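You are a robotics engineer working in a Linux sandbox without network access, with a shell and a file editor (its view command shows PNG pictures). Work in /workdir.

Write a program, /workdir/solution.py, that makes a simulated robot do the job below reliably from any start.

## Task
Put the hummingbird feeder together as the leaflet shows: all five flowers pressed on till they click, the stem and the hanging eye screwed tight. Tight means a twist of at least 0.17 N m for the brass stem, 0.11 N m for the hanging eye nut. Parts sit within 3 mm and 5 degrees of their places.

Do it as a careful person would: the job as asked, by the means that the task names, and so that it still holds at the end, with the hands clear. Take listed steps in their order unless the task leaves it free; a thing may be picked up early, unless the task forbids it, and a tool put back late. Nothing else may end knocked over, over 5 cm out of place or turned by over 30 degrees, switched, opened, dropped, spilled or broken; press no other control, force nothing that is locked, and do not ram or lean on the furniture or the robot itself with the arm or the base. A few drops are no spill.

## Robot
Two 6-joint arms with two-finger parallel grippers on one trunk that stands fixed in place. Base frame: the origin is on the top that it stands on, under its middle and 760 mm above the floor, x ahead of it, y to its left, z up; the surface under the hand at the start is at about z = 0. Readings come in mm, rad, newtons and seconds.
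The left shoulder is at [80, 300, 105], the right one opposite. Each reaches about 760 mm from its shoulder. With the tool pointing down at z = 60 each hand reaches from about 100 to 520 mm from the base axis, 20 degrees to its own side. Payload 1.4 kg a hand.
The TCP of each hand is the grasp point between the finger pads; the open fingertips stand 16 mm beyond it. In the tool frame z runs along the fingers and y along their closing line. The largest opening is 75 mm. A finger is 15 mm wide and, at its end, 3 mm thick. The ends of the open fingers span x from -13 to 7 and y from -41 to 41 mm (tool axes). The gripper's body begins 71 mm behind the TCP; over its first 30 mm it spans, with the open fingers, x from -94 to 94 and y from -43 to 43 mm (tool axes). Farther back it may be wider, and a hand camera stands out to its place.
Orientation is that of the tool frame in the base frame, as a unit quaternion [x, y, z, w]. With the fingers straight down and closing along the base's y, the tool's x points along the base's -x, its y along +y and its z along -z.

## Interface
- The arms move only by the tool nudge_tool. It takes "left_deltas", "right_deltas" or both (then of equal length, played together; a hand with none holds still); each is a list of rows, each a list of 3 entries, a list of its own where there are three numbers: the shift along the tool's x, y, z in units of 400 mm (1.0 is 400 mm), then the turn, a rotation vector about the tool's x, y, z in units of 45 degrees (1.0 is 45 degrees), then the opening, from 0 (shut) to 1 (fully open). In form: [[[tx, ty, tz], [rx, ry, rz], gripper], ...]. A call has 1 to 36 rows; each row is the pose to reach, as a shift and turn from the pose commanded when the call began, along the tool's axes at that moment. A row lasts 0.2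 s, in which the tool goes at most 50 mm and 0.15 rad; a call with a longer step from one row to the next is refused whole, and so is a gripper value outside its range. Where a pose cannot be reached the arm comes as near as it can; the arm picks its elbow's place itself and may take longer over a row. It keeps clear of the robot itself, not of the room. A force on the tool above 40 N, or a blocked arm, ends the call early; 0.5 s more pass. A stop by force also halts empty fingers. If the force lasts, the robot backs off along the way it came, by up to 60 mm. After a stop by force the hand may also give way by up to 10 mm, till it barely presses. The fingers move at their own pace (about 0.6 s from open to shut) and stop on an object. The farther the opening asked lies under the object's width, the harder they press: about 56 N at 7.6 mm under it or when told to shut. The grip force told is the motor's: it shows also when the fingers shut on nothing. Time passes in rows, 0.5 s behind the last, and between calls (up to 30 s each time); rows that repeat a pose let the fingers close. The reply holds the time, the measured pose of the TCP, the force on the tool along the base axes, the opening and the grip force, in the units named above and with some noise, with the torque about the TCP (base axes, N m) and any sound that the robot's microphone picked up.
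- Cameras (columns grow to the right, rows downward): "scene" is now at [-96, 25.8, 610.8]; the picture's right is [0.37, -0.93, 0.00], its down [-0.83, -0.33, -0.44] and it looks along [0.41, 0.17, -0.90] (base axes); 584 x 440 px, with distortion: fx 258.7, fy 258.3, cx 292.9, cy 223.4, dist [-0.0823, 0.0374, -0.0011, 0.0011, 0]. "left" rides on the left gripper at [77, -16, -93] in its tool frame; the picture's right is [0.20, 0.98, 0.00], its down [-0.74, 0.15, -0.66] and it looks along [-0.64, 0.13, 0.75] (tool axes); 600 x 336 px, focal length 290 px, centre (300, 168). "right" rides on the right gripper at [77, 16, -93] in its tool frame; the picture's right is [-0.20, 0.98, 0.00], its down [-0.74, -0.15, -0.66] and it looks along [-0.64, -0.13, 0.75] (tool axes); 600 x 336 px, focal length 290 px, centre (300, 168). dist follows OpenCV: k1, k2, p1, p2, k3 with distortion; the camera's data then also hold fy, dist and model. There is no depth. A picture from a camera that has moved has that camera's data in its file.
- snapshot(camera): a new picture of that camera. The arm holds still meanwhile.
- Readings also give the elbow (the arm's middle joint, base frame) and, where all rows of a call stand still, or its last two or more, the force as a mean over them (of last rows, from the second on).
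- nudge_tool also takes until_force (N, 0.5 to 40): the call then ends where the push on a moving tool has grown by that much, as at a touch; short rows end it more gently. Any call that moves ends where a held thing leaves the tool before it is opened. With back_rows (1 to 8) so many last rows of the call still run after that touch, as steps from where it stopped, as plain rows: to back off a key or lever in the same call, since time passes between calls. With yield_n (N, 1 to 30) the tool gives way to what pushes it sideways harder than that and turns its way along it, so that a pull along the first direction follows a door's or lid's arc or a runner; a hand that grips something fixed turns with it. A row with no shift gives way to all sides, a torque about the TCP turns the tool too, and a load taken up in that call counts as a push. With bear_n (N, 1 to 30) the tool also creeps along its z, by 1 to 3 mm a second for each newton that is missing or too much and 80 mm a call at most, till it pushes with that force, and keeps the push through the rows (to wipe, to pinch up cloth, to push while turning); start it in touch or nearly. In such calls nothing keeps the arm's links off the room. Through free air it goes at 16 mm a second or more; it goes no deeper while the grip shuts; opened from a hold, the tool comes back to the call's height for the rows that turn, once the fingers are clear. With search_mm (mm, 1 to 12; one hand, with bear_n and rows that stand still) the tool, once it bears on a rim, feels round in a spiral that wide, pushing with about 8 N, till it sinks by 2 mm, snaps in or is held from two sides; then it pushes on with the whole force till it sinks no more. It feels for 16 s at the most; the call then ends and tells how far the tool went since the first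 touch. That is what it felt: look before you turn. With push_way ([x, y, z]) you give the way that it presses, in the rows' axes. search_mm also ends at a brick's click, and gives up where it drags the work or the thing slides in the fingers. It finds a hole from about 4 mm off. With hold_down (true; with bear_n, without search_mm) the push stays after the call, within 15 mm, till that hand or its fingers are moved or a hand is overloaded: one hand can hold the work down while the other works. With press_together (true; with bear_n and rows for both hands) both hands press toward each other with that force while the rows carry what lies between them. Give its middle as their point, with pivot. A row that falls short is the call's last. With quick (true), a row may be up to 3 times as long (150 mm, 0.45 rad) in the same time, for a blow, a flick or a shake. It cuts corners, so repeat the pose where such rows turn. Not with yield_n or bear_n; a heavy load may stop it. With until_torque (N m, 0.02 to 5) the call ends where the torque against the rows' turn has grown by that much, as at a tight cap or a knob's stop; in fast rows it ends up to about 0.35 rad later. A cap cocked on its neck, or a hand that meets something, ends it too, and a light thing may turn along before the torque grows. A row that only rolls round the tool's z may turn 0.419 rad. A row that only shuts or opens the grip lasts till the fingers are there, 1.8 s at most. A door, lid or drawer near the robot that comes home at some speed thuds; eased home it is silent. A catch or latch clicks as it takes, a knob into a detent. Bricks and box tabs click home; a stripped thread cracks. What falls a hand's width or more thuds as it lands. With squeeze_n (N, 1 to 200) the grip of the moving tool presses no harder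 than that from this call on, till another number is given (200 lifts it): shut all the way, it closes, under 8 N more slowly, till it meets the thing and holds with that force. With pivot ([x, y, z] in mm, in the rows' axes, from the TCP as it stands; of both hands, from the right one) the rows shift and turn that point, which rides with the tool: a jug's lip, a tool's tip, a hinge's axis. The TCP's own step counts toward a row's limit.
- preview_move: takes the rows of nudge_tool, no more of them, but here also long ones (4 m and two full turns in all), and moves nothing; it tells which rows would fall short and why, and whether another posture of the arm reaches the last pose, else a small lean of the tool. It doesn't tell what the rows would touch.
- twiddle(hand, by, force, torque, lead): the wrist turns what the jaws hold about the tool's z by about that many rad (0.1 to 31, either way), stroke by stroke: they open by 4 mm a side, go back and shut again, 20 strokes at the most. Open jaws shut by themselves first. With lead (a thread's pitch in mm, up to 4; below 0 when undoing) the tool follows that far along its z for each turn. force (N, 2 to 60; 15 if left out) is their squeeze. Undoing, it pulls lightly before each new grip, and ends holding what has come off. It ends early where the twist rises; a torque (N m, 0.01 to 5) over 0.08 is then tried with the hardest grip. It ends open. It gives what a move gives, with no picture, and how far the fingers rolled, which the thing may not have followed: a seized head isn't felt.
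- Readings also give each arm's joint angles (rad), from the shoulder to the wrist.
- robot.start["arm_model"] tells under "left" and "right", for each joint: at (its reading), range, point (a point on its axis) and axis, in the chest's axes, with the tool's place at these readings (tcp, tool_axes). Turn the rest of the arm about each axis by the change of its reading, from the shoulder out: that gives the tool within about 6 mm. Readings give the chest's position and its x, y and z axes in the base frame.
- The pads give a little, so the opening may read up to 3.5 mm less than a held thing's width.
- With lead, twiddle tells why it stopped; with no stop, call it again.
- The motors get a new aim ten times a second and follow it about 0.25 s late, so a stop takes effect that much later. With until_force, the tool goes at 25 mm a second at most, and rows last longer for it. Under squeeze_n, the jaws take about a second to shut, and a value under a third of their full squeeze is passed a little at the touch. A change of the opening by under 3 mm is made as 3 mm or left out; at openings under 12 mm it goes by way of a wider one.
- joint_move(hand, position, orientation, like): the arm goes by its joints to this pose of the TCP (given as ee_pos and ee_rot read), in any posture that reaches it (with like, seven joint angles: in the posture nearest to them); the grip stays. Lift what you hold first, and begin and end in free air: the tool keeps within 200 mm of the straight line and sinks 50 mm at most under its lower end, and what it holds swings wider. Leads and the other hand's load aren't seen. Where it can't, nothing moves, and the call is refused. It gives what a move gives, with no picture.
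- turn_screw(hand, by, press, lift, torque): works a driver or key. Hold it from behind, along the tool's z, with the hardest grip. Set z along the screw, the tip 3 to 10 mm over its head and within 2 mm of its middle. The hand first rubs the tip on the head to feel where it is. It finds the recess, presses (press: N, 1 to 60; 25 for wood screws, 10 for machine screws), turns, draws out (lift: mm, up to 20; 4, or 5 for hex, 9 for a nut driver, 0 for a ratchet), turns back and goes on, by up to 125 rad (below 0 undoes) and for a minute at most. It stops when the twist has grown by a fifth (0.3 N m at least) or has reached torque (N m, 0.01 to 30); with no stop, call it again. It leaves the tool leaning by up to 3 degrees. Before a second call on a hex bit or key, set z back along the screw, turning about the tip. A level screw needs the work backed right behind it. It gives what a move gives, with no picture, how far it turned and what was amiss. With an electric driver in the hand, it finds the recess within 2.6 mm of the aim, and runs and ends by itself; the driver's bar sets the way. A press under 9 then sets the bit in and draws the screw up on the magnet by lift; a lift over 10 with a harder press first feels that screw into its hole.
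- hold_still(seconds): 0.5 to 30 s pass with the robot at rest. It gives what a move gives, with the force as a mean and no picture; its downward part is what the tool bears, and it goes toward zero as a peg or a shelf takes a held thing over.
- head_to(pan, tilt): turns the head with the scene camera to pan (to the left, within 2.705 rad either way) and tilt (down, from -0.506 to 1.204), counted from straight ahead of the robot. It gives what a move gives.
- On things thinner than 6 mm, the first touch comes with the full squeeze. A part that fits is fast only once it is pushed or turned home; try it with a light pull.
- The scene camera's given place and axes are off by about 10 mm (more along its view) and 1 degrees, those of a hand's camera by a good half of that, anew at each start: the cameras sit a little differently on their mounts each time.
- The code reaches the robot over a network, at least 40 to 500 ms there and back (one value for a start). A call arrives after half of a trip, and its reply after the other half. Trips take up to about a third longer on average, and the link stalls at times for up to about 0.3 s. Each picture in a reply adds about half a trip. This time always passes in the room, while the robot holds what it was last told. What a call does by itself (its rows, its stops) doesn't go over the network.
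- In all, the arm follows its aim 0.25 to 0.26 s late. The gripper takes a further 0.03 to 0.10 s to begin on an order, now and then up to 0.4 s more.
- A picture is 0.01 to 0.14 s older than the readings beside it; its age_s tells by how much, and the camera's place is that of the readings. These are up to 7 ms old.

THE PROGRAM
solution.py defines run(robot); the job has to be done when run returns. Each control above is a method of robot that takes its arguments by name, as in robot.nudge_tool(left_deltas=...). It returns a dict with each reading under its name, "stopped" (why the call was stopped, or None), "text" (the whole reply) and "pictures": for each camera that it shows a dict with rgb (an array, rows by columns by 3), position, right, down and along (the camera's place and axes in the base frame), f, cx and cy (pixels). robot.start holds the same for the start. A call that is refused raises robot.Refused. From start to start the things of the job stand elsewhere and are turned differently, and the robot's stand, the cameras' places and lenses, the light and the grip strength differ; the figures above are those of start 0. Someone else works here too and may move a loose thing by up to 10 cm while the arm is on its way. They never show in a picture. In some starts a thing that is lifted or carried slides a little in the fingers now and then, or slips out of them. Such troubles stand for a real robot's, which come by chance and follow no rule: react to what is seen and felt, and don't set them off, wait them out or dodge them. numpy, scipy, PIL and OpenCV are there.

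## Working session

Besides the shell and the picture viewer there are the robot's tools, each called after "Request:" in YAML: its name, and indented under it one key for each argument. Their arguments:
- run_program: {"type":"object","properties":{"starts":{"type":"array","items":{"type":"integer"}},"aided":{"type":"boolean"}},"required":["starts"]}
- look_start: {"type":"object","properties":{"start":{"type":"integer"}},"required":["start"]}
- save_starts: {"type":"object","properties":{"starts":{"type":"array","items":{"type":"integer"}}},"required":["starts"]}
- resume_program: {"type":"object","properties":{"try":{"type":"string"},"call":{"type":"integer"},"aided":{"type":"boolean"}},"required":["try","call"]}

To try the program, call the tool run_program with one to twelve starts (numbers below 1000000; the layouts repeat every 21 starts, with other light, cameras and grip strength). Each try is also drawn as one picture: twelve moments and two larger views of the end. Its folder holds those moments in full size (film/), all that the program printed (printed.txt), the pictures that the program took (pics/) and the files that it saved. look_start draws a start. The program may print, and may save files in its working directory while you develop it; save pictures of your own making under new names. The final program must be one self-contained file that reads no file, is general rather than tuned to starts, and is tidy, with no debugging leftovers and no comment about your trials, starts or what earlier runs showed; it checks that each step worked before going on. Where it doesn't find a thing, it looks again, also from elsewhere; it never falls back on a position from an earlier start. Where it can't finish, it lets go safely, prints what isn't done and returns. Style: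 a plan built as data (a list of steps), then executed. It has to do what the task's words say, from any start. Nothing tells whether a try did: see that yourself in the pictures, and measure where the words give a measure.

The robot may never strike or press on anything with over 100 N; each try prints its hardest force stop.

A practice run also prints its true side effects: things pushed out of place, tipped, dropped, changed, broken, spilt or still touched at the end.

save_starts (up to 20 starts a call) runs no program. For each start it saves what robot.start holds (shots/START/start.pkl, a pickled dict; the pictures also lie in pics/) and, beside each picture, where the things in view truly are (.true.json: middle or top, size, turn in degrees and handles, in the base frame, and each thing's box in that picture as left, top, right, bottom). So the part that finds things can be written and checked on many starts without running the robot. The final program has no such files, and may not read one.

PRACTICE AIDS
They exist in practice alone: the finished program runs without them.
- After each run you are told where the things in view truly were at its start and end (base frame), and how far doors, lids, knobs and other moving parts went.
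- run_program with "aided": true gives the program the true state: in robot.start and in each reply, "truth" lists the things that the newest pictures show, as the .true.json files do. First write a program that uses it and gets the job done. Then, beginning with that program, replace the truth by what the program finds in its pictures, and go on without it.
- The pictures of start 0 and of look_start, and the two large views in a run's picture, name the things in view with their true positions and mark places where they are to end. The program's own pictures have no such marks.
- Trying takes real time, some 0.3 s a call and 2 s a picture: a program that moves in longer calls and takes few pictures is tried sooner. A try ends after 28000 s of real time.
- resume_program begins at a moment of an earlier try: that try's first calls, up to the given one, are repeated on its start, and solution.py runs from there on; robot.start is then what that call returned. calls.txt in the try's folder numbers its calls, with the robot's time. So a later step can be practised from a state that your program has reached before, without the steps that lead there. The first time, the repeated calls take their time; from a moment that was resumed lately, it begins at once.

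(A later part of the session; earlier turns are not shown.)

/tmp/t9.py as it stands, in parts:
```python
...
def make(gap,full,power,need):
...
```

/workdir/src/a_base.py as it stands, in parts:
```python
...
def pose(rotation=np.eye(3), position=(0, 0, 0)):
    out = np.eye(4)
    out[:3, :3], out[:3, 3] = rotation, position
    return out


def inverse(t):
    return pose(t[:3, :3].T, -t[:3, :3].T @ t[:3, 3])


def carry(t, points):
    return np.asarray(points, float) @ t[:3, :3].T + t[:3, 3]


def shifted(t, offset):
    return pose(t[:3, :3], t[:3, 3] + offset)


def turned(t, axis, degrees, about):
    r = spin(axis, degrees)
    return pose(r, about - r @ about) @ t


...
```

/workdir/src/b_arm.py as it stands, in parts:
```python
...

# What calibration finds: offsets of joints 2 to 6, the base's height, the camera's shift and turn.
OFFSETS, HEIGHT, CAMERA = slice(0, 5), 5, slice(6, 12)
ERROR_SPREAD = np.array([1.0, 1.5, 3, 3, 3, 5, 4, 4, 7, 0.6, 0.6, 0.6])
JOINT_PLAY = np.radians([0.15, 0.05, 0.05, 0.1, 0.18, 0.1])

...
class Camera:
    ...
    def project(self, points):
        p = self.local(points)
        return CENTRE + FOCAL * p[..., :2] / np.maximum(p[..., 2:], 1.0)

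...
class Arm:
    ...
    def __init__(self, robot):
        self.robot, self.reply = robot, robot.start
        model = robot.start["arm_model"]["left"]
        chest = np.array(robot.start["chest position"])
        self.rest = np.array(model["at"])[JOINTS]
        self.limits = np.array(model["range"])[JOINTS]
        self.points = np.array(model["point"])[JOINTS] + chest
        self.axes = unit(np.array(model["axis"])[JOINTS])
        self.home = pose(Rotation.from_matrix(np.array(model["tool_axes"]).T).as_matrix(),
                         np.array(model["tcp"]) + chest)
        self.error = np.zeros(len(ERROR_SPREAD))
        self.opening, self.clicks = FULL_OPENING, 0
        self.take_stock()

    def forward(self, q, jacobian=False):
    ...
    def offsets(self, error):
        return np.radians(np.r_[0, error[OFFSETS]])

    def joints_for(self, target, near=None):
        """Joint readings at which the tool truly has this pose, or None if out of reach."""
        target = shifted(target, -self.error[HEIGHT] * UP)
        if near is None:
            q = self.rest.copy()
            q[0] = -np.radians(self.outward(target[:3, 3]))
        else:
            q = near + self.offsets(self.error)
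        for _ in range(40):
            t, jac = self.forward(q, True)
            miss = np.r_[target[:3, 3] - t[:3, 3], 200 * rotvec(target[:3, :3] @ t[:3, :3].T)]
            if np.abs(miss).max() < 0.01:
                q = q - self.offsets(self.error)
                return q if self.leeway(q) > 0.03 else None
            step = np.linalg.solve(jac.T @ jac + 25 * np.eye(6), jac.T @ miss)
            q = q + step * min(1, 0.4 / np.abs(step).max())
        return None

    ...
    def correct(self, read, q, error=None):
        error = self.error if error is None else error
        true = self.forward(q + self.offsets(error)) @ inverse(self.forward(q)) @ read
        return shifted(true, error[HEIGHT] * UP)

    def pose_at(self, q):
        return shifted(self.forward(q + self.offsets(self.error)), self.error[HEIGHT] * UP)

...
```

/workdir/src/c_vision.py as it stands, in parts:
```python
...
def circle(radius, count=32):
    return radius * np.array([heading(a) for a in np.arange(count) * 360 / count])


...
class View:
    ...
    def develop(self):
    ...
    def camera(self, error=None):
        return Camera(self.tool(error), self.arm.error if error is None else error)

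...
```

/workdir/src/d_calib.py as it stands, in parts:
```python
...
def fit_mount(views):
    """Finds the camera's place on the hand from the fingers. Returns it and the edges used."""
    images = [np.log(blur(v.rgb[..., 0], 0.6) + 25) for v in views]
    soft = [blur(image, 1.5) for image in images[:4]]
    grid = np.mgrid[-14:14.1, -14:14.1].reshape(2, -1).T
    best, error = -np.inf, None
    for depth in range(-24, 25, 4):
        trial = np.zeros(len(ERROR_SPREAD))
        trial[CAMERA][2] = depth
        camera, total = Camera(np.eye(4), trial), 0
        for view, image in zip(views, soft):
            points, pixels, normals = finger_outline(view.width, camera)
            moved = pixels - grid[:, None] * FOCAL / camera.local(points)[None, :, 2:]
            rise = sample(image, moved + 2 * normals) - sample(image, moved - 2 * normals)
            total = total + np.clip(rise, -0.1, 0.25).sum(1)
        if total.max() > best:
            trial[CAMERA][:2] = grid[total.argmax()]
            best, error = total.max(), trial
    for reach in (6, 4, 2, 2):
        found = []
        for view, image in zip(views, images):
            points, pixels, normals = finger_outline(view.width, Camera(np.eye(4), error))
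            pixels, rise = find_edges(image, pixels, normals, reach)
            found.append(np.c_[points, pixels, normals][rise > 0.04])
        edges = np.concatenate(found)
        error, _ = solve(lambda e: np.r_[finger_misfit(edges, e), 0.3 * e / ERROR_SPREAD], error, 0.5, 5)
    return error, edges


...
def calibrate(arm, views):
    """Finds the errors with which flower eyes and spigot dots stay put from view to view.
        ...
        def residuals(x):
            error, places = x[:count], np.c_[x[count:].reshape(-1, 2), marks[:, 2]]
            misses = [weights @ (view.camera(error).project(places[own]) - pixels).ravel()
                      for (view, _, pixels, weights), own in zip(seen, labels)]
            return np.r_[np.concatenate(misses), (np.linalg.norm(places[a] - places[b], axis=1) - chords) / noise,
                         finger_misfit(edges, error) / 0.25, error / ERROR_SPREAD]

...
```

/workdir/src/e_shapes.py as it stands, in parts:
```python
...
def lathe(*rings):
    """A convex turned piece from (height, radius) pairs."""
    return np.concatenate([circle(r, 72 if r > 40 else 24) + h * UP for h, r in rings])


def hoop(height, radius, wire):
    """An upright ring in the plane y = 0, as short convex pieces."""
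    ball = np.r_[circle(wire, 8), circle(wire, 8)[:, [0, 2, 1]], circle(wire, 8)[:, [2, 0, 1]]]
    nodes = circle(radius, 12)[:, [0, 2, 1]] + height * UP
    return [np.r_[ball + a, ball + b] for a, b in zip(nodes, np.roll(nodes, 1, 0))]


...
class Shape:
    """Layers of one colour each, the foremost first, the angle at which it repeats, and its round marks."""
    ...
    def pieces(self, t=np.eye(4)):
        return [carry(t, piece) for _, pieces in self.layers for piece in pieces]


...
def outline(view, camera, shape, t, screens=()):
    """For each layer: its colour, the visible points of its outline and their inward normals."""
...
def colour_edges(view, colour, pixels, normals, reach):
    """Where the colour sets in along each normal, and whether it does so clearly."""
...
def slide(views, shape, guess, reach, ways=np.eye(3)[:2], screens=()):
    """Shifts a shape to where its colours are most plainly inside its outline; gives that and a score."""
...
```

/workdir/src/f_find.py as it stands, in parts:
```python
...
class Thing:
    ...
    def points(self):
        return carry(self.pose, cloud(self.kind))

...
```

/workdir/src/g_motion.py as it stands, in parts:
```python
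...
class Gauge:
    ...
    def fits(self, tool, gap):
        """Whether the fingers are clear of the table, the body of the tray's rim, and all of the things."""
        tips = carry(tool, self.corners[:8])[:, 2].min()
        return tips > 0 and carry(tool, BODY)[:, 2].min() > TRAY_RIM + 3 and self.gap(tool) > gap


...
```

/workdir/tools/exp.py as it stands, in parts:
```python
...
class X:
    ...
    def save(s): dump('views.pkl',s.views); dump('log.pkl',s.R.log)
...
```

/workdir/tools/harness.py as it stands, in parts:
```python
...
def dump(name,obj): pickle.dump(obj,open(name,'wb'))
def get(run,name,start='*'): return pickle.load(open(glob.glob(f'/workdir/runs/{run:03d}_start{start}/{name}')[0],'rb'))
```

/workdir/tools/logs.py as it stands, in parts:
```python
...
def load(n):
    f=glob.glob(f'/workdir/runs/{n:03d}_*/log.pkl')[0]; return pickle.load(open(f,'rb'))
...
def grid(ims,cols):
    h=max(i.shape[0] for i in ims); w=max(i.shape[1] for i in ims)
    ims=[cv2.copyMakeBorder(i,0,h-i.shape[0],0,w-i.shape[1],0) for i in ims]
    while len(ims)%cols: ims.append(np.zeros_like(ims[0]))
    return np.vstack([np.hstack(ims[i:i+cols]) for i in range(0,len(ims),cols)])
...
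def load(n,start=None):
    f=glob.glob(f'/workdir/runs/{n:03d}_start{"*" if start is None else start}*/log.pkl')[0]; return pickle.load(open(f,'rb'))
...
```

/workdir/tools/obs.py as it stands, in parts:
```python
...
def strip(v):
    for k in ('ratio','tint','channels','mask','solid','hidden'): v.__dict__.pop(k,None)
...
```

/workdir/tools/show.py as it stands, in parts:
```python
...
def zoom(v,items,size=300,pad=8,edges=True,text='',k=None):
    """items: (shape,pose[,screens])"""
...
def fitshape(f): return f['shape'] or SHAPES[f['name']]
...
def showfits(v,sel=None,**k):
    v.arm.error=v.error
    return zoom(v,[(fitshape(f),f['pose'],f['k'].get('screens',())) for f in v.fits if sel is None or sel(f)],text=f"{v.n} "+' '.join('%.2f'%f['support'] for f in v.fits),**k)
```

```bash
cd /workdir; python3 - <<'EOF'
s=open('src/b_arm.py').read()
s=s.replace('''# What calibration finds: offsets of joints 2 to 6, the base's height, the camera's shift and turn.
OFFSETS, HEIGHT, CAMERA = slice(0, 5), 5, slice(6, 12)
ERROR_SPREAD = np.array([1.0, 1.5, 3, 3, 3, 5, 4, 4, 7, 0.6, 0.6, 0.6])
''','''# What calibration finds: offsets of joints 2 to 6, the base's height, the camera's shift and turn, the base's tilt.
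OFFSETS, HEIGHT, CAMERA, TILT = slice(0, 5), 5, slice(6, 12), slice(12, 14)
USUAL_ERROR = np.array([1.0, 0, 0, 0, 0, 0, 0, 0, 0, 0, 0, 0, -0.1, -1.15])
ERROR_SPREAD = np.array([0.8, 1.5, 3, 3, 3, 5, 4, 4, 7, 0.6, 0.6, 0.6, 0.15, 0.25])
''')
s=s.replace("self.error = np.zeros(len(ERROR_SPREAD))","self.error = USUAL_ERROR")
s=s.replace('''    def joints_for(self, target''','''    def stand(self, error):
        """The motion that takes the arm's base to where it truly is."""
        return shifted(turned(np.eye(4), np.r_[error[TILT], 0], 1, self.points[0]), error[HEIGHT] * UP)

    def joints_for(self, target''')
s=s.replace("target = shifted(target, -self.error[HEIGHT] * UP)","target = inverse(self.stand(self.error)) @ target")
s=s.replace('''        true = self.forward(q + self.offsets(error)) @ inverse(self.forward(q)) @ read
        return shifted(true, error[HEIGHT] * UP)
''','''        return self.stand(error) @ self.forward(q + self.offsets(error)) @ inverse(self.forward(q)) @ read
''')
s=s.replace("return shifted(self.forward(q + self.offsets(self.error)), self.error[HEIGHT] * UP)","return self.stand(self.error) @ self.forward(q + self.offsets(self.error))")
open('src/b_arm.py','w').write(s)
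s=open('src/d_calib.py').read()
s=s.replace("trial = np.zeros(len(ERROR_SPREAD))","trial = USUAL_ERROR.copy()")
s=s.replace("0.3 * e / ERROR_SPREAD]","0.3 * (e - USUAL_ERROR) / ERROR_SPREAD]")
s=s.replace("/ 0.25, error / ERROR_SPREAD]","/ 0.25, (error - USUAL_ERROR) / ERROR_SPREAD]")
open('src/d_calib.py','w').write(s)
EOF
cat > /tmp/t15.py <<'EOF'
import sys; sys.path.insert(0,'/workdir/tools')
from show import *
from obs import strip
for run,st in ((30,7),(30,2),(29,7)):
    V=get(run,'views.pkl',st); arm=V[0].arm; arm.error=USUAL_ERROR
    for v in V[:14]: v.develop()
    n=calibrate(arm,V[:14]); print(run,st,n,arm.error,flush=True); new=arm.error; dump(f'/tmp/err{run}_{st}.pkl',new)
    k=0
    for v in V[14:]:
        for f in v.fits:
            if f['name'] in('feeder','cover') and f['support']>0.5 and (f['name']=='feeder' or k%4==0 or f['why']=='pick'):
                arm.error=v.error; c0=v.camera().pose; arm.error=new; v.develop(); M=v.camera().pose@inverse(c0)
                sc=[carry(M,p) for p in f['k'].get('screens',())]
                r=fit(v,fitshape(f),M@f['pose'],[5,5,5,3,3,5],np.array([0,0,40.*(f['name']=='feeder')]),screens=sc)
                t=next((t for t in v.truth if t['name']==('feeder basin' if f['name']=='feeder' else 'feeder cover')),None)
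                if t and (v.n<200 or v.n%3==0): print(v.n,f['why'],f['name'],'s%.2f'%r.support,len(r.marks),(r.pose[:3,3]-np.r_[t['centre'][:2],t['foot_top_z'][0]]).round(1),'axis',np.degrees(r.pose[:2,2]).round(1),'true tilt',t['tilt'])
            k+=1
        strip(v)
EOF
time python3 /tmp/t15.py | cut -c1-400
```

```text
30 7 34 [ 0.63  0.28 -0.67  1.29 -2.36  1.57  1.12 -0.95  3.26  0.43 -0.3  -0.03 -0.31 -0.86]Traceback (most recent call last):
  File "/tmp/t15.py", line 12, in <module>
    arm.error=v.error; c0=v.camera().pose; arm.error=new; v.develop(); M=v.camera().pose@inverse(c0)
                          ~~~~~~~~^^
  File "/workdir/src/c_vision.py", line 87, in camera
    return Camera(self.tool(error), self.arm.error if error is None else error)
                  ~~~~~~~~~^^^^^^^
  File "/workdir/src/c_vision.py", line 84, in tool
    return self.arm.correct(self.read, self.q, error)
           ~~~~~~~~~~~~~~~~^^^^^^^^^^^^^^^^^^^^^^^^^^
  File "/workdir/src/b_arm.py", line 117, in correct
    return self.stand(error) @ self.forward(q + self.offsets(error)) @ inverse(self.forward(q)) @ read
           ~~~~~~~~~~^^^^^^^
  File "/workdir/src/b_arm.py", line 83, in stand
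    return shifted(turned(np.eye(4), np.r_[error[TILT], 0], 1, self.points[0]), error[HEIGHT] * UP)
                   ~~~~~~^^^^^^^^^^^^^^^^^^^^^^^^^^^^^^^^^^^^^^^^^^^^^^^^^^^^^
  File "/workdir/src/a_base.py", line 53, in turned
    r = spin(axis, degrees)
  File "/workdir/src/a_base.py", line 27, in spin
    return cv2.Rodrigues(np.radians(degrees) * np.asarray(axis, float))[0]
           ~~~~~~~~~~~~~^^^^^^^^^^^^^^^^^^^^^^^^^^^^^^^^^^^^^^^^^^^^^^^
cv2.error: OpenCV(4.12.0) /io/opencv/modules/calib3d/src/calibration_base.cpp:131: error: (-2:Unspecified error) in function 'void cv::Rodrigues(cv::InputArray, cv::OutputArray, cv::OutputArray)'
> Input matrix must be 1x3 or 3x1 for a rotation vector, or 3x3 for a rotation matrix:
>     '((srcSz == Size(3, 1) || srcSz == Size(1, 3)) && srccn == 1) || (srcSz == Size(1, 1) && srccn == 3) || (srcSz == Size(3, 3) && srccn == 1)'
> where
>     'srcSz' is [1 x 1]


real	0m4.430s
user	0m6.024s
sys	0m0.220s
```

```bash
cd /workdir; sed -i 's/arm.error=v.error; c0/arm.error=np.r_[v.error,0,0][:14]; c0/' /tmp/t15.py; sed -i 's/v.arm.error=v.error$/v.arm.error=np.r_[v.error,0,0][:14]/' tools/show.py; time python3 /tmp/t15.py | cut -c1-400
```

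```text
30 7 34 [ 0.63  0.28 -0.67  1.29 -2.36  1.57  1.12 -0.95  3.26  0.43 -0.3  -0.03 -0.31 -0.86]
50 pick cover s0.99 5 [-1.1  6.1  0.3] axis [-0.2  0.2] true tilt 0
58 sight_held cover s0.69 5 [2.3 5.2 4.8] axis [-0.6 -0.8] true tilt 1
82 sight_held cover s0.65 3 [1.3 4.6 6.3] axis [-0.6 -2.8] true tilt 3
89 sight_held cover s0.63 3 [1.8 4.7 5.2] axis [-0.5 -0.4] true tilt 1
117 sight_feeder feeder s0.77 5 [1.5 3.1 2. ] axis [-0.5  0.6] true tilt 0
126 sight_feeder feeder s0.81 3 [3.2 2.7 2. ] axis [-1.2  1.7] true tilt 0
128 sight_feeder feeder s0.71 2 [2.2 2.4 1.8] axis [-1.2  1.7] true tilt 0
134 sight_feeder feeder s0.78 1 [0.6 4.9 3.1] axis [-0.4  0.5] true tilt 0
143 sight_feeder feeder s0.96 3 [1.4 2.9 2.7] axis [-0.8  1.4] true tilt 0
152 sight_feeder feeder s0.87 2 [1.7 3.4 2.4] axis [0.2 1.2] true tilt 0
154 sight_feeder feeder s0.83 0 [2.5 3.3 2.1] axis [-0.4  1.1] true tilt 0
162 sight_feeder feeder s0.81 0 [2.1 3.4 1.4] axis [-0.3  0.9] true tilt 0
170 sight_feeder feeder s0.33 1 [3.7 3.4 1.4] axis [-0.7  0.9] true tilt 0
179 sight_feeder feeder s0.82 1 [2.3 3.2 2.2] axis [-0.2  0.7] true tilt 0
181 sight_feeder feeder s0.90 0 [2.  3.7 2.7] axis [-0.3  0.4] true tilt 0
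189 sight_feeder feeder s0.86 0 [0.9 4.1 2. ] axis [-0.3  0.4] true tilt 0
336 sight_feeder feeder s0.70 2 [3.2 3.1 2.8] axis [-0.3  0.8] true tilt 0
351 sight_feeder feeder s0.71 5 [3.9 3.6 2.4] axis [-0.3  0.7] true tilt 0
360 sight_feeder feeder s0.63 4 [2.9 4.3 2.9] axis [-0.5  0.4] true tilt 0
378 sight_feeder feeder s0.64 5 [3.8 4.9 3.4] axis [-0.2  0.5] true tilt 0
387 sight_feeder feeder s0.55 3 [3.7 4.2 3.4] axis [-0.2  0.6] true tilt 0
393 sight_feeder feeder s0.57 3 [4.6 3.4 2.9] axis [-0.3  0.4] true tilt 0
660 sight_feeder feeder s0.66 2 [3.2 3.2 3.2] axis [-0.6  0.8] true tilt 0
777 sight_feeder feeder s0.72 3 [5.4 4.2 2.5] axis [-0.6  0.7] true tilt 0
804 sight_feeder feeder s0.55 2 [3.9 2.7 3.1] axis [-0.9  0.5] true tilt 0
30 2 34 [ 1.02  0.52 -0.16  0.32 -1.63  1.94 -3.28  3.46  6.41 -0.56 -0.36 -0.36 -0.16 -1.22]
50 pick cover s0.83 4 [-3.6  3.5  0.3] axis [-0.1  0.2] true tilt 0
57 sight_held cover s0.73 5 [-1.7  3.   3.3] axis [-0.5 -1. ] true tilt 1
78 sight_held cover s0.76 4 [-2.3  2.4  1.2] axis [-1.  -1.1] true tilt 2
85 sight_held cover s0.76 4 [-1.9  2.1  3.8] axis [-1.2 -0.9] true tilt 2
107 sight_held cover s0.72 3 [-2.1  3.1  7.6] axis [ 0.1 -2.7] true tilt 3
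164 pick cover s0.98 4 [-3.7  3.3  0.2] axis [0.  0.2] true tilt 0
186 sight_held cover s0.75 5 [-2.4  3.5  3.9] axis [ 0.5 -1. ] true tilt 1
210 sight_held cover s0.75 4 [-1.5  1.   2.5] axis [-1.5  1.3] true tilt 2
411 sight_held cover s0.73 4 [-1.3  2.9  4.2] axis [-1.1 -1.2] true tilt 2
435 sight_held cover s0.69 5 [-2.2  3.1  9.5] axis [ 1.2 -3.6] true tilt 4
459 sight_held cover s0.66 3 [-3.8  1.4  0.6] axis [-1.  -1.1] true tilt 2
29 7 34 [ 0.9   0.33 -0.75  1.18 -2.46  2.12  1.32 -1.    3.24  0.41 -0.39 -0.01 -0.14 -0.92]
50 pick cover s0.99 4 [-0.7  5.9  0.4] axis [-0.2  0.2] true tilt 0
58 sight_held cover s0.67 5 [2.3 5.5 3.5] axis [-0.7 -1.3] true tilt 2
74 sight_feeder feeder s0.90 4 [1.2 4.2 0.8] axis [-0.4  0.3] true tilt 0
83 sight_feeder feeder s0.98 2 [1.2 4.8 1.9] axis [-0.3  0. ] true tilt 0
85 sight_feeder feeder s0.72 2 [2.8 4.9 0.7] axis [-0.5  0.2] true tilt 0
91 sight_feeder feeder s0.65 1 [2.1 5.6 0.8] axis [-0.1 -0.1] true tilt 0
100 sight_feeder feeder s0.92 3 [2.4 4.5 1.5] axis [-0.4  0.6] true tilt 0
109 sight_feeder feeder s0.88 2 [1.7 4.4 0.3] axis [0.6 0.6] true tilt 0
111 sight_feeder feeder s0.86 1 [2.  4.3 0.5] axis [0.3 0.5] true tilt 0
119 sight_feeder feeder s0.87 0 [ 2.8  4.6 -0.3] axis [0.2 0.4] true tilt 0
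128 sight_feeder feeder s0.88 1 [2.9 4.8 1.1] axis [-0.   0.4] true tilt 0
137 sight_feeder feeder s0.81 1 [2.5 4.3 0.3] axis [-0.1  0.3] true tilt 0
139 sight_feeder feeder s0.88 1 [2.3 4.3 0.8] axis [-0.1  0.2] true tilt 0
146 sight_feeder feeder s0.86 0 [ 1.2  4.3 -0. ] axis [-0.   0.1] true tilt 0
155 sight_feeder feeder s0.89 4 [2.9 4.3 0.4] axis [-0.2  0.4] true tilt 0
157 sight_feeder feeder s0.93 3 [1.5 4.1 0.8] axis [-0.5 -0.2] true tilt 0
166 sight_feeder feeder s0.92 3 [1.9 4.  0.6] axis [-0.3  0.2] true tilt 0
168 sight_feeder feeder s0.89 2 [2.5 4.7 0.7] axis [-0.1  0.1] true tilt 0
173 sight_feeder feeder s0.88 2 [3.  4.7 0.3] axis [-0.2 -0.1] true tilt 0
180 sight_feeder feeder s0.88 3 [2.5 5.4 1.2] axis [ 0.2 -0.1] true tilt 0
189 sight_feeder feeder s0.89 3 [1.3 4.2 1.2] axis [-0.  -0.2] true tilt 0
191 sight_feeder feeder s0.86 2 [1.9 4.2 1.1] axis [-0.1  0.1] true tilt 0
196 sight_feeder feeder s0.81 3 [1.3 4.4 0.6] axis [-0.1 -0. ] true tilt 0
213 sight_feeder feeder s0.92 2 [2.3 3.9 1.2] axis [-0.1  0.1] true tilt 0
219 sight_feeder feeder s0.92 3 [3.1 4.4 0.5] axis [0.1 0. ] true tilt 0
222 sight_feeder feeder s0.91 3 [2.7 4.  1.2] axis [-0.  0.] true tilt 0
real	0m15.654s
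user	0m19.864s
sys	0m0.250s
```

```bash
cd /workdir; cat > /tmp/t16.py <<'EOF'
import sys; sys.path.insert(0,'/workdir/tools')
from show import *
from obs import strip
ims=[]
for run,st in ((30,7),(30,2),(29,7)):
    V=get(run,'views.pkl',st); arm=V[0].arm; new=pickle.load(open(f'/tmp/err{run}_{st}.pkl','rb'))
    for v in V[14:]:
        if len(v.fits)==2 and v.fits[0]['name']=='cover' and v.fits[1]['support']>0.5 and v.n<300:
            arm.error=np.r_[v.error,0,0][:14]; c0=v.camera().pose; arm.error=new; v.develop(); M=v.camera().pose@inverse(c0)
            a=fit(v,SHAPES['cover'],M@v.fits[0]['pose'],[5,5,5,3,3,5]); sc=SHAPES['cover'].pieces(a.pose)
            t0=pose(position=(M@v.fits[1]['pose'])[:3,3]*[1,1,0]); t0,_=slide([v],SHAPES['basin'],t0,6,screens=sc)
            b=fit(v,SHAPES['basin'],t0,[5,5,0,0,0,0],69*UP,screens=sc); c=fit(v,SHAPES['basin'],t0,[5,5,5,0,0,0],69*UP,screens=sc)
            T={t['name']:np.array(t['centre']) for t in v.truth}
            print(v.n,'cover',(carry(a.pose,15*UP)-T['feeder cover']).round(1),'basin z0',(carry(b.pose,35*UP)-T['feeder basin']).round(1),'%.2f'%b.support,'free',(carry(c.pose,35*UP)-T['feeder basin']).round(1),'%.2f'%c.support)
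            if v.n in (57,58) and run==30: ims.append(zoom(v,[(SHAPES['cover'],a.pose),(SHAPES['basin'],b.pose,sc)],k=2)); ims.append(zoom(v,[(SHAPES['basin'],b.pose,sc)],size=400))
            strip(v)
save('a.png',grid([np.hstack([cv2.copyMakeBorder(i,0,max(0,460-i.shape[0]),0,0,0)[:460] for i in ims[k:k+2]]) for k in (0,2)],1))
EOF
python3 /tmp/t16.py
```

```text
58 cover [2.2 5.  2.8] basin z0 [1.6 2.1 0. ] 0.78 free [3.1 5.1 3. ] 0.83
73 cover [2.3 5.4 2.7] basin z0 [1.9 2.5 0. ] 0.78 free [3.6 5.9 3.6] 0.83
86 cover [2.  5.8 3.2] basin z0 [2.  2.3 0. ] 0.78 free [3.5 5.5 3.4] 0.80
101 cover [2.  5.9 2.5] basin z0 [2.3 2.5 0. ] 0.82 free [5.5 9.8 5.9] 0.78
57 cover [-1.9  2.8  1.3] basin z0 [-3.1  0.9  0. ] 0.88 free [-2.   3.2  2.4] 0.87
69 cover [-2.1  2.7  1.6] basin z0 [-3.   1.4  0. ] 0.85 free [-2.7  1.9  0.5] 0.84
82 cover [-1.9  2.5  1.7] basin z0 [-2.9  1.3  0. ] 0.85 free [-2.1  3.1  1.8] 0.85
95 cover [-2.2  3.1  1. ] basin z0 [-3.   1.2  0. ] 0.88 free [-2.   3.3  2.1] 0.91
107 cover [-2.1  2.4  1.5] basin z0 [-3.4  0.5  0. ] 0.93 free [-2.8  1.9  1.2] 0.91
171 cover [-2.1  2.5  1.4] basin z0 [-2.5  0.3  0. ] 0.81 free [-1.5  2.6  2.3] 0.81
186 cover [-2.3  3.2  0.9] basin z0 [-2.3  0.5  0. ] 0.89 free [-1.9  1.5  1. ] 0.88
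200 cover [-1.5  3.6  1.2] basin z0 [-1.8  0.5  0. ] 0.86 free [-1.1  2.2  1.7] 0.88
214 cover [-1.3  3.   1.6] basin z0 [-2.   0.5  0. ] 0.86 free [-0.9  3.   2.4] 0.81
229 cover [-2.2  2.1  1.4] basin z0 [-2.3 -0.2  0. ] 0.81 free [-1.9  0.8  0.8] 0.83
242 cover [-2.2  2.2  1.6] basin z0 [-2.4  0.   0. ] 0.82 free [-1.7  1.5  1.5] 0.81
257 cover [-2.1  2.8  1.2] basin z0 [-2.2  0.2  0. ] 0.86 free [-1.2  2.4  2.1] 0.84
272 cover [-2.4  2.1  1.8] basin z0 [-2.6  0.1  0. ] 0.87 free [-1.9  1.5  1.3] 0.87
58 cover [2.1 5.1 0.5] basin z0 [2.3 4.5 0. ] 0.86 free [3.6 7.3 3. ] 0.75
```

View /workdir/view/a.png

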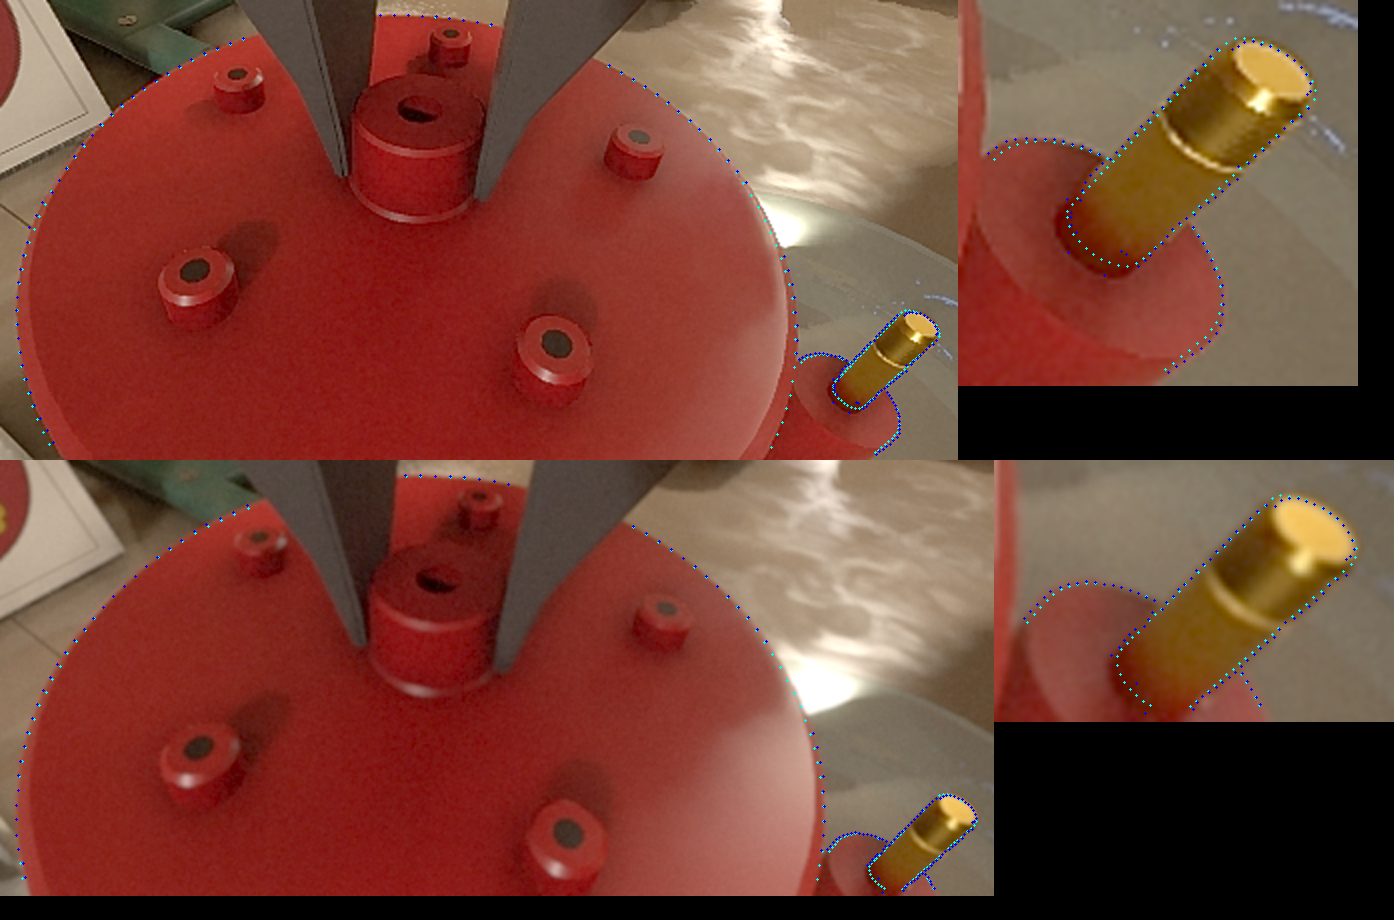

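```bash
cd /workdir; cat > tools/shapefit.py <<'EOF'
"""refit shape parameters on logged close views"""
import sys; sys.path.insert(0,'/workdir/tools')
from show import *
from obs import strip
def cases(name,runs,why=None,maxn=12,minsup=0.5):
    out=[]
    for run,st in runs:
        V=get(run,'views.pkl',st); arm=V[0].arm
        try: new=pickle.load(open(f'/tmp/err{run}_{st}.pkl','rb'))
        except OSError: new=V[-1].error
        own=[]
        for v in V[14:]:
            for f in v.fits:
                if f['name']==name and f['support']>minsup and (why is None or f['why'] in why):
                    arm.error=np.r_[v.error,0,0][:14]; c0=v.camera().pose; arm.error=new; M=v.camera().pose@inverse(c0)
                    own.append([v,M@f['pose'],[carry(M,p) for p in f['k'].get('screens',())],f['why']]); break
        out+=own[::max(1,len(own)//maxn)]
    for c in out: c[0].develop()
    return out
def refit(C,make,x0,sig,spread,rounds=3):
    x=np.array(x0,float); sig=np.array(sig,float)
    def cost(x,update=False):
        shape=make(x); R=[]
        for c in C:
            v,t,sc,_=c; f=fit(v,shape,t,spread,screens=sc); cam=v.camera()
            if update: c[1]=f.pose
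            for col,pts,n in outline(v,cam,shape,f.pose,sc):
                if len(pts): e,g=colour_edges(v,col,cam.project(pts),n,2); R+=list(((e-cam.project(pts))*n).sum(1)[g])
        return np.log1p((np.array(R)/0.5)**2).mean()
    best=cost(x,True); print('start %.4f'%best)
    for step in (1,0.5,0.25)[:rounds]:
        for i in np.nonzero(sig)[0]:
            for s in (1,-1):
                moved=False
                while True:
                    y=x.copy(); y[i]+=s*step*sig[i]; c=cost(y)
                    if c<best-1e-4 and abs(y[i]-x0[i])<6*sig[i]: best,x,moved=c,y,True
                    else: break
                if moved: break
        best=cost(x,True); print(step,'%.4f'%best,x.round(2).tolist(),flush=True)
    return x
EOF
cat > /tmp/t17.py <<'EOF'
import sys; sys.path.insert(0,'/workdir/tools')
from shapefit import *
R=((30,7),(30,2),(29,7))
C=cases('basin',R,maxn=5); print(len(C))
mk=lambda x:Shape([("yellow", [lathe((x[0], x[1]), (69-x[5], x[1]),(69,x[1]-x[5]))]), ("red", [lathe((x[2], x[3]), (x[4], x[3]))])])
x=refit(C,mk,[38,3.7,3,11.5,36.7,0.5],[0.6,0.15,1,0.2,0.5,0.3],[5,5,3,0,0,0])
ims=[zoom(v,[(mk(x),t,sc)],size=330,text=str(v.n)+w) for v,t,sc,w in C[::2]][:8]
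for v,t,sc,w in C: print(v.n,w,t[2,3].round(1),end='; ')
C=cases('stem',R,maxn=6); print(len(C))
ims+=[zoom(v,[(SHAPES['stem'],t,sc)],size=400,text=str(v.n)+w) for v,t,sc,w in C[::2]][:4]
save('a.png',grid(ims,4))
EOF
time python3 /tmp/t17.py
```

```text
15
start 0.9247
1 0.6997 [38.6, 4.0, 6.0, 11.9, 36.7, 0.5]
0.5 0.6596 [38.6, 3.92, 5.0, 11.9, 36.45, 0.5]
0.25 0.6637 [38.6, 3.92, 5.0, 11.9, 36.45, 0.5]
35 pick 2.4; 48 sight_feeder 1.0; 58 sight_feeder -0.0; 73 sight_feeder -0.1; 86 sight_feeder -0.2; 101 sight_feeder -0.4; 35 pick -0.0; 107 sight_feeder -0.4; 229 sight_feeder -3.2; 365 sight_feeder -2.2; 448 sight_feeder -5.5; 569 sight_feeder -1.4; 35 pick -0.4; 48 sight_feeder -0.8; 58 sight_feeder -1.3; 11
real	0m8.539s
user	0m8.349s
sys	0m0.260s
```

View /workdir/view/a.png

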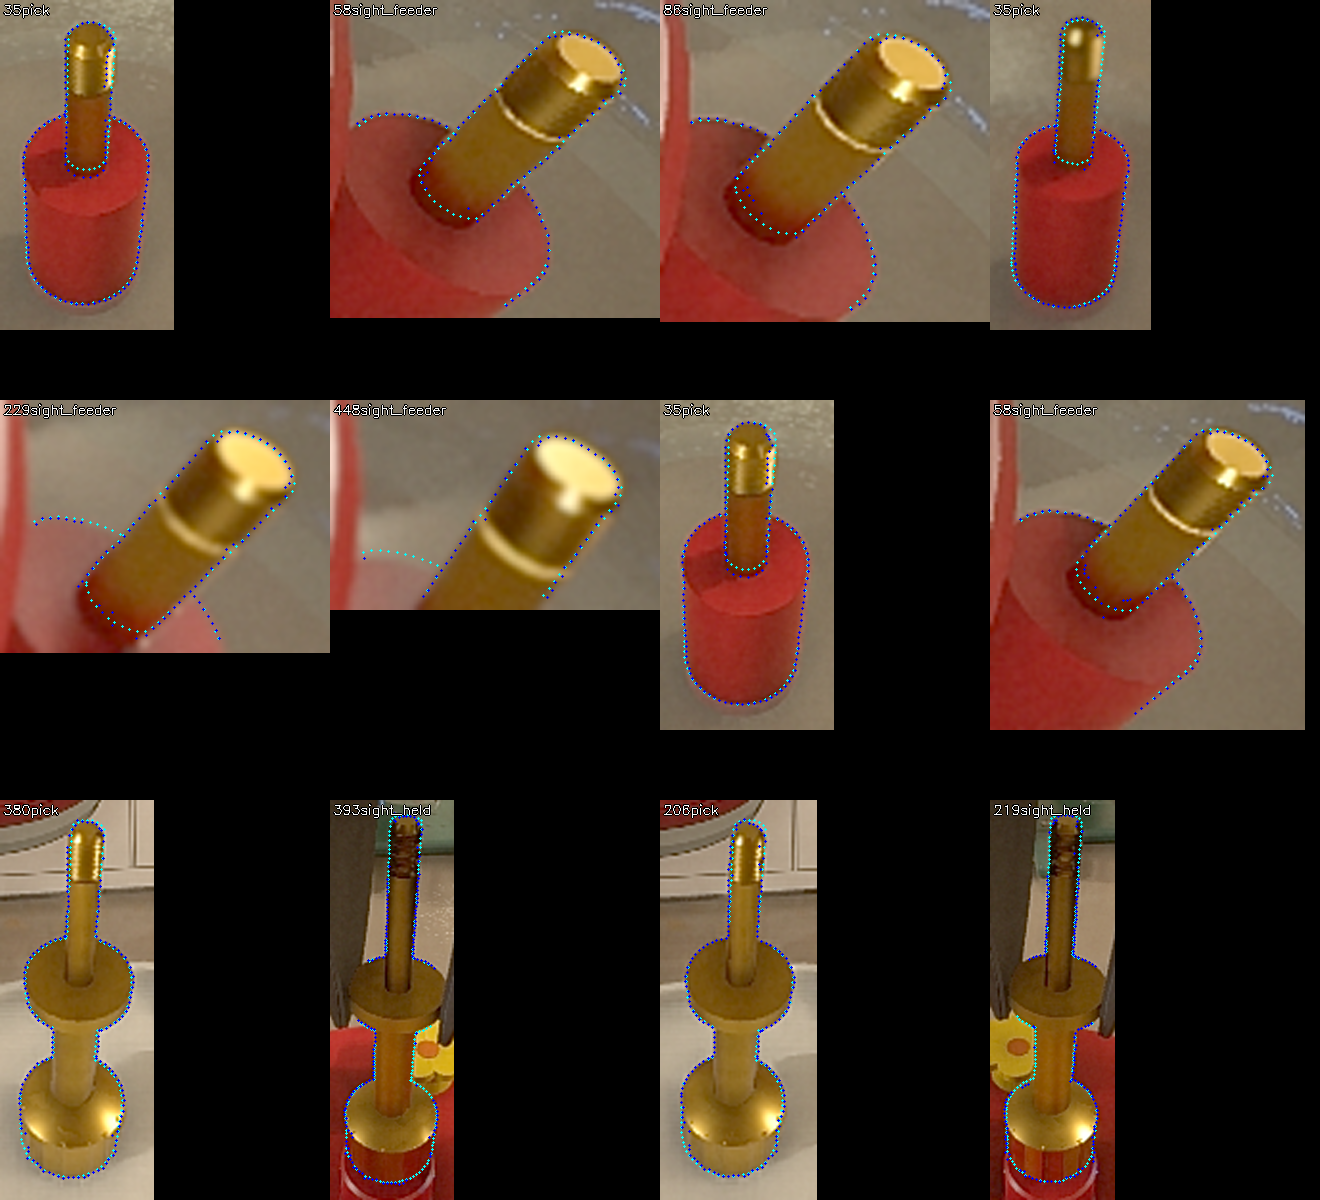

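```bash
cd /workdir; cat > /tmp/t18.py <<'EOF'
import sys; sys.path.insert(0,'/workdir/tools')
from shapefit import *
R=((30,7),(30,2),(29,7)); ims=[]
def go(name,mk,x0,sig,spread,**k):
    C=cases(name,R,**k); print(name,len(C)); x=refit(C,mk,x0,sig,spread)
    for v,t,sc,w in C[::max(1,len(C)//3)][:3]: ims.append(zoom(v,[(mk(x),t,sc)],size=330,text=str(v.n)+w))
    for c in C: strip(c[0])
go('stem',lambda x:Shape([("yellow", [lathe((0, x[0]), (x[1], x[0]), (x[2], x[3])), lathe((19, x[4]), (52, x[4])),
   lathe((x[5], x[4]), (x[6], x[7]), (x[8], x[7])), lathe((59, x[9]), (x[10]-x[11], x[9]),(x[10],x[9]-x[11]))])]),
   [12.4,14.6,19.6,5.6,4.75,51.6,55.3,10.9,59.5,2.8,97.6,0.3],[.2,.4,.5,.5,.15,.5,.5,.15,.3,.12,0,.3],[3,3,3,2,2,0],maxn=6)
go('flower',lambda x:Shape([("yellow", [lathe((0, x[0]), (14, x[0]))]+ [lathe((x[1], x[2]), (x[3], x[2])) + p for p in circle(x[4], 6)])], 60,{"eye": x[5] * UP[None]}),
   [10.3,14,6.7,16.6,9.95,14.5],[.15,.3,.12,.25,0,0],[3,3,3,2,2,10],maxn=6)
go('nut',lambda x:Shape([("yellow", [lathe((0, x[0]), (x[1], x[0]), (x[2], x[3]))] + hoop(x[4], x[5], x[6]))], 180),
   [11.75,12.3,16,3,27,10.9,1.9],[.15,.4,.5,.5,0,.2,.12],[3,3,3,2,2,10])
go('cup',lambda x:Shape([("red", [lathe((0, x[0]), (x[1], x[2]), (x[3], x[4]), (x[5], x[6])), lathe((20, 7.5), (27.5, 7.5))])]),
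   [17.3,5.9,21.6,9,22.4,24.5,22.8],[.3,.5,.2,.5,.2,.3,0],[3,3,3,2,2,0])
save('a.png',grid(ims,4))
EOF
time python3 /tmp/t18.py
```

```text
stem 11
start 0.5514
1 0.4209 [12.6, 14.2, 19.6, 5.6, 5.05, 51.6, 56.3, 10.9, 59.5, 2.8, 97.6, 0.3]
0.5 0.3954 [12.5, 14.2, 19.6, 5.6, 4.98, 51.6, 56.3, 10.98, 59.5, 2.8, 97.6, 0.3]
0.25 0.3878 [12.5, 14.2, 19.6, 5.6, 4.94, 51.6, 56.3, 10.98, 59.5, 2.83, 97.6, 0.3]
flower 15
start 0.3911
1 0.3466 [10.45, 13.1, 6.7, 16.35, 9.95, 14.5]
0.5 0.3320 [10.52, 13.1, 6.76, 16.48, 9.95, 14.5]
0.25 0.3305 [10.52, 13.17, 6.76, 16.54, 9.95, 14.5]
nut 6
start 0.6552
1 0.6236 [11.9, 11.1, 16.0, 3.0, 27.0, 11.1, 1.9]
0.5 0.5879 [12.12, 11.1, 16.0, 3.0, 27.0, 11.1, 1.96]
0.25 0.5855 [12.16, 11.1, 16.0, 3.0, 27.0, 11.1, 1.96]
cup 4
start 0.3257
1 0.2434 [17.6, 5.9, 21.6, 7.5, 22.6, 24.2, 22.8]
0.5 0.2187 [17.75, 6.15, 21.6, 7.5, 22.6, 24.2, 22.8]
0.25 0.2283 [17.75, 6.15, 21.6, 7.5, 22.6, 24.2, 22.8]
real	0m28.766s
user	0m28.397s
sys	0m0.319s
```

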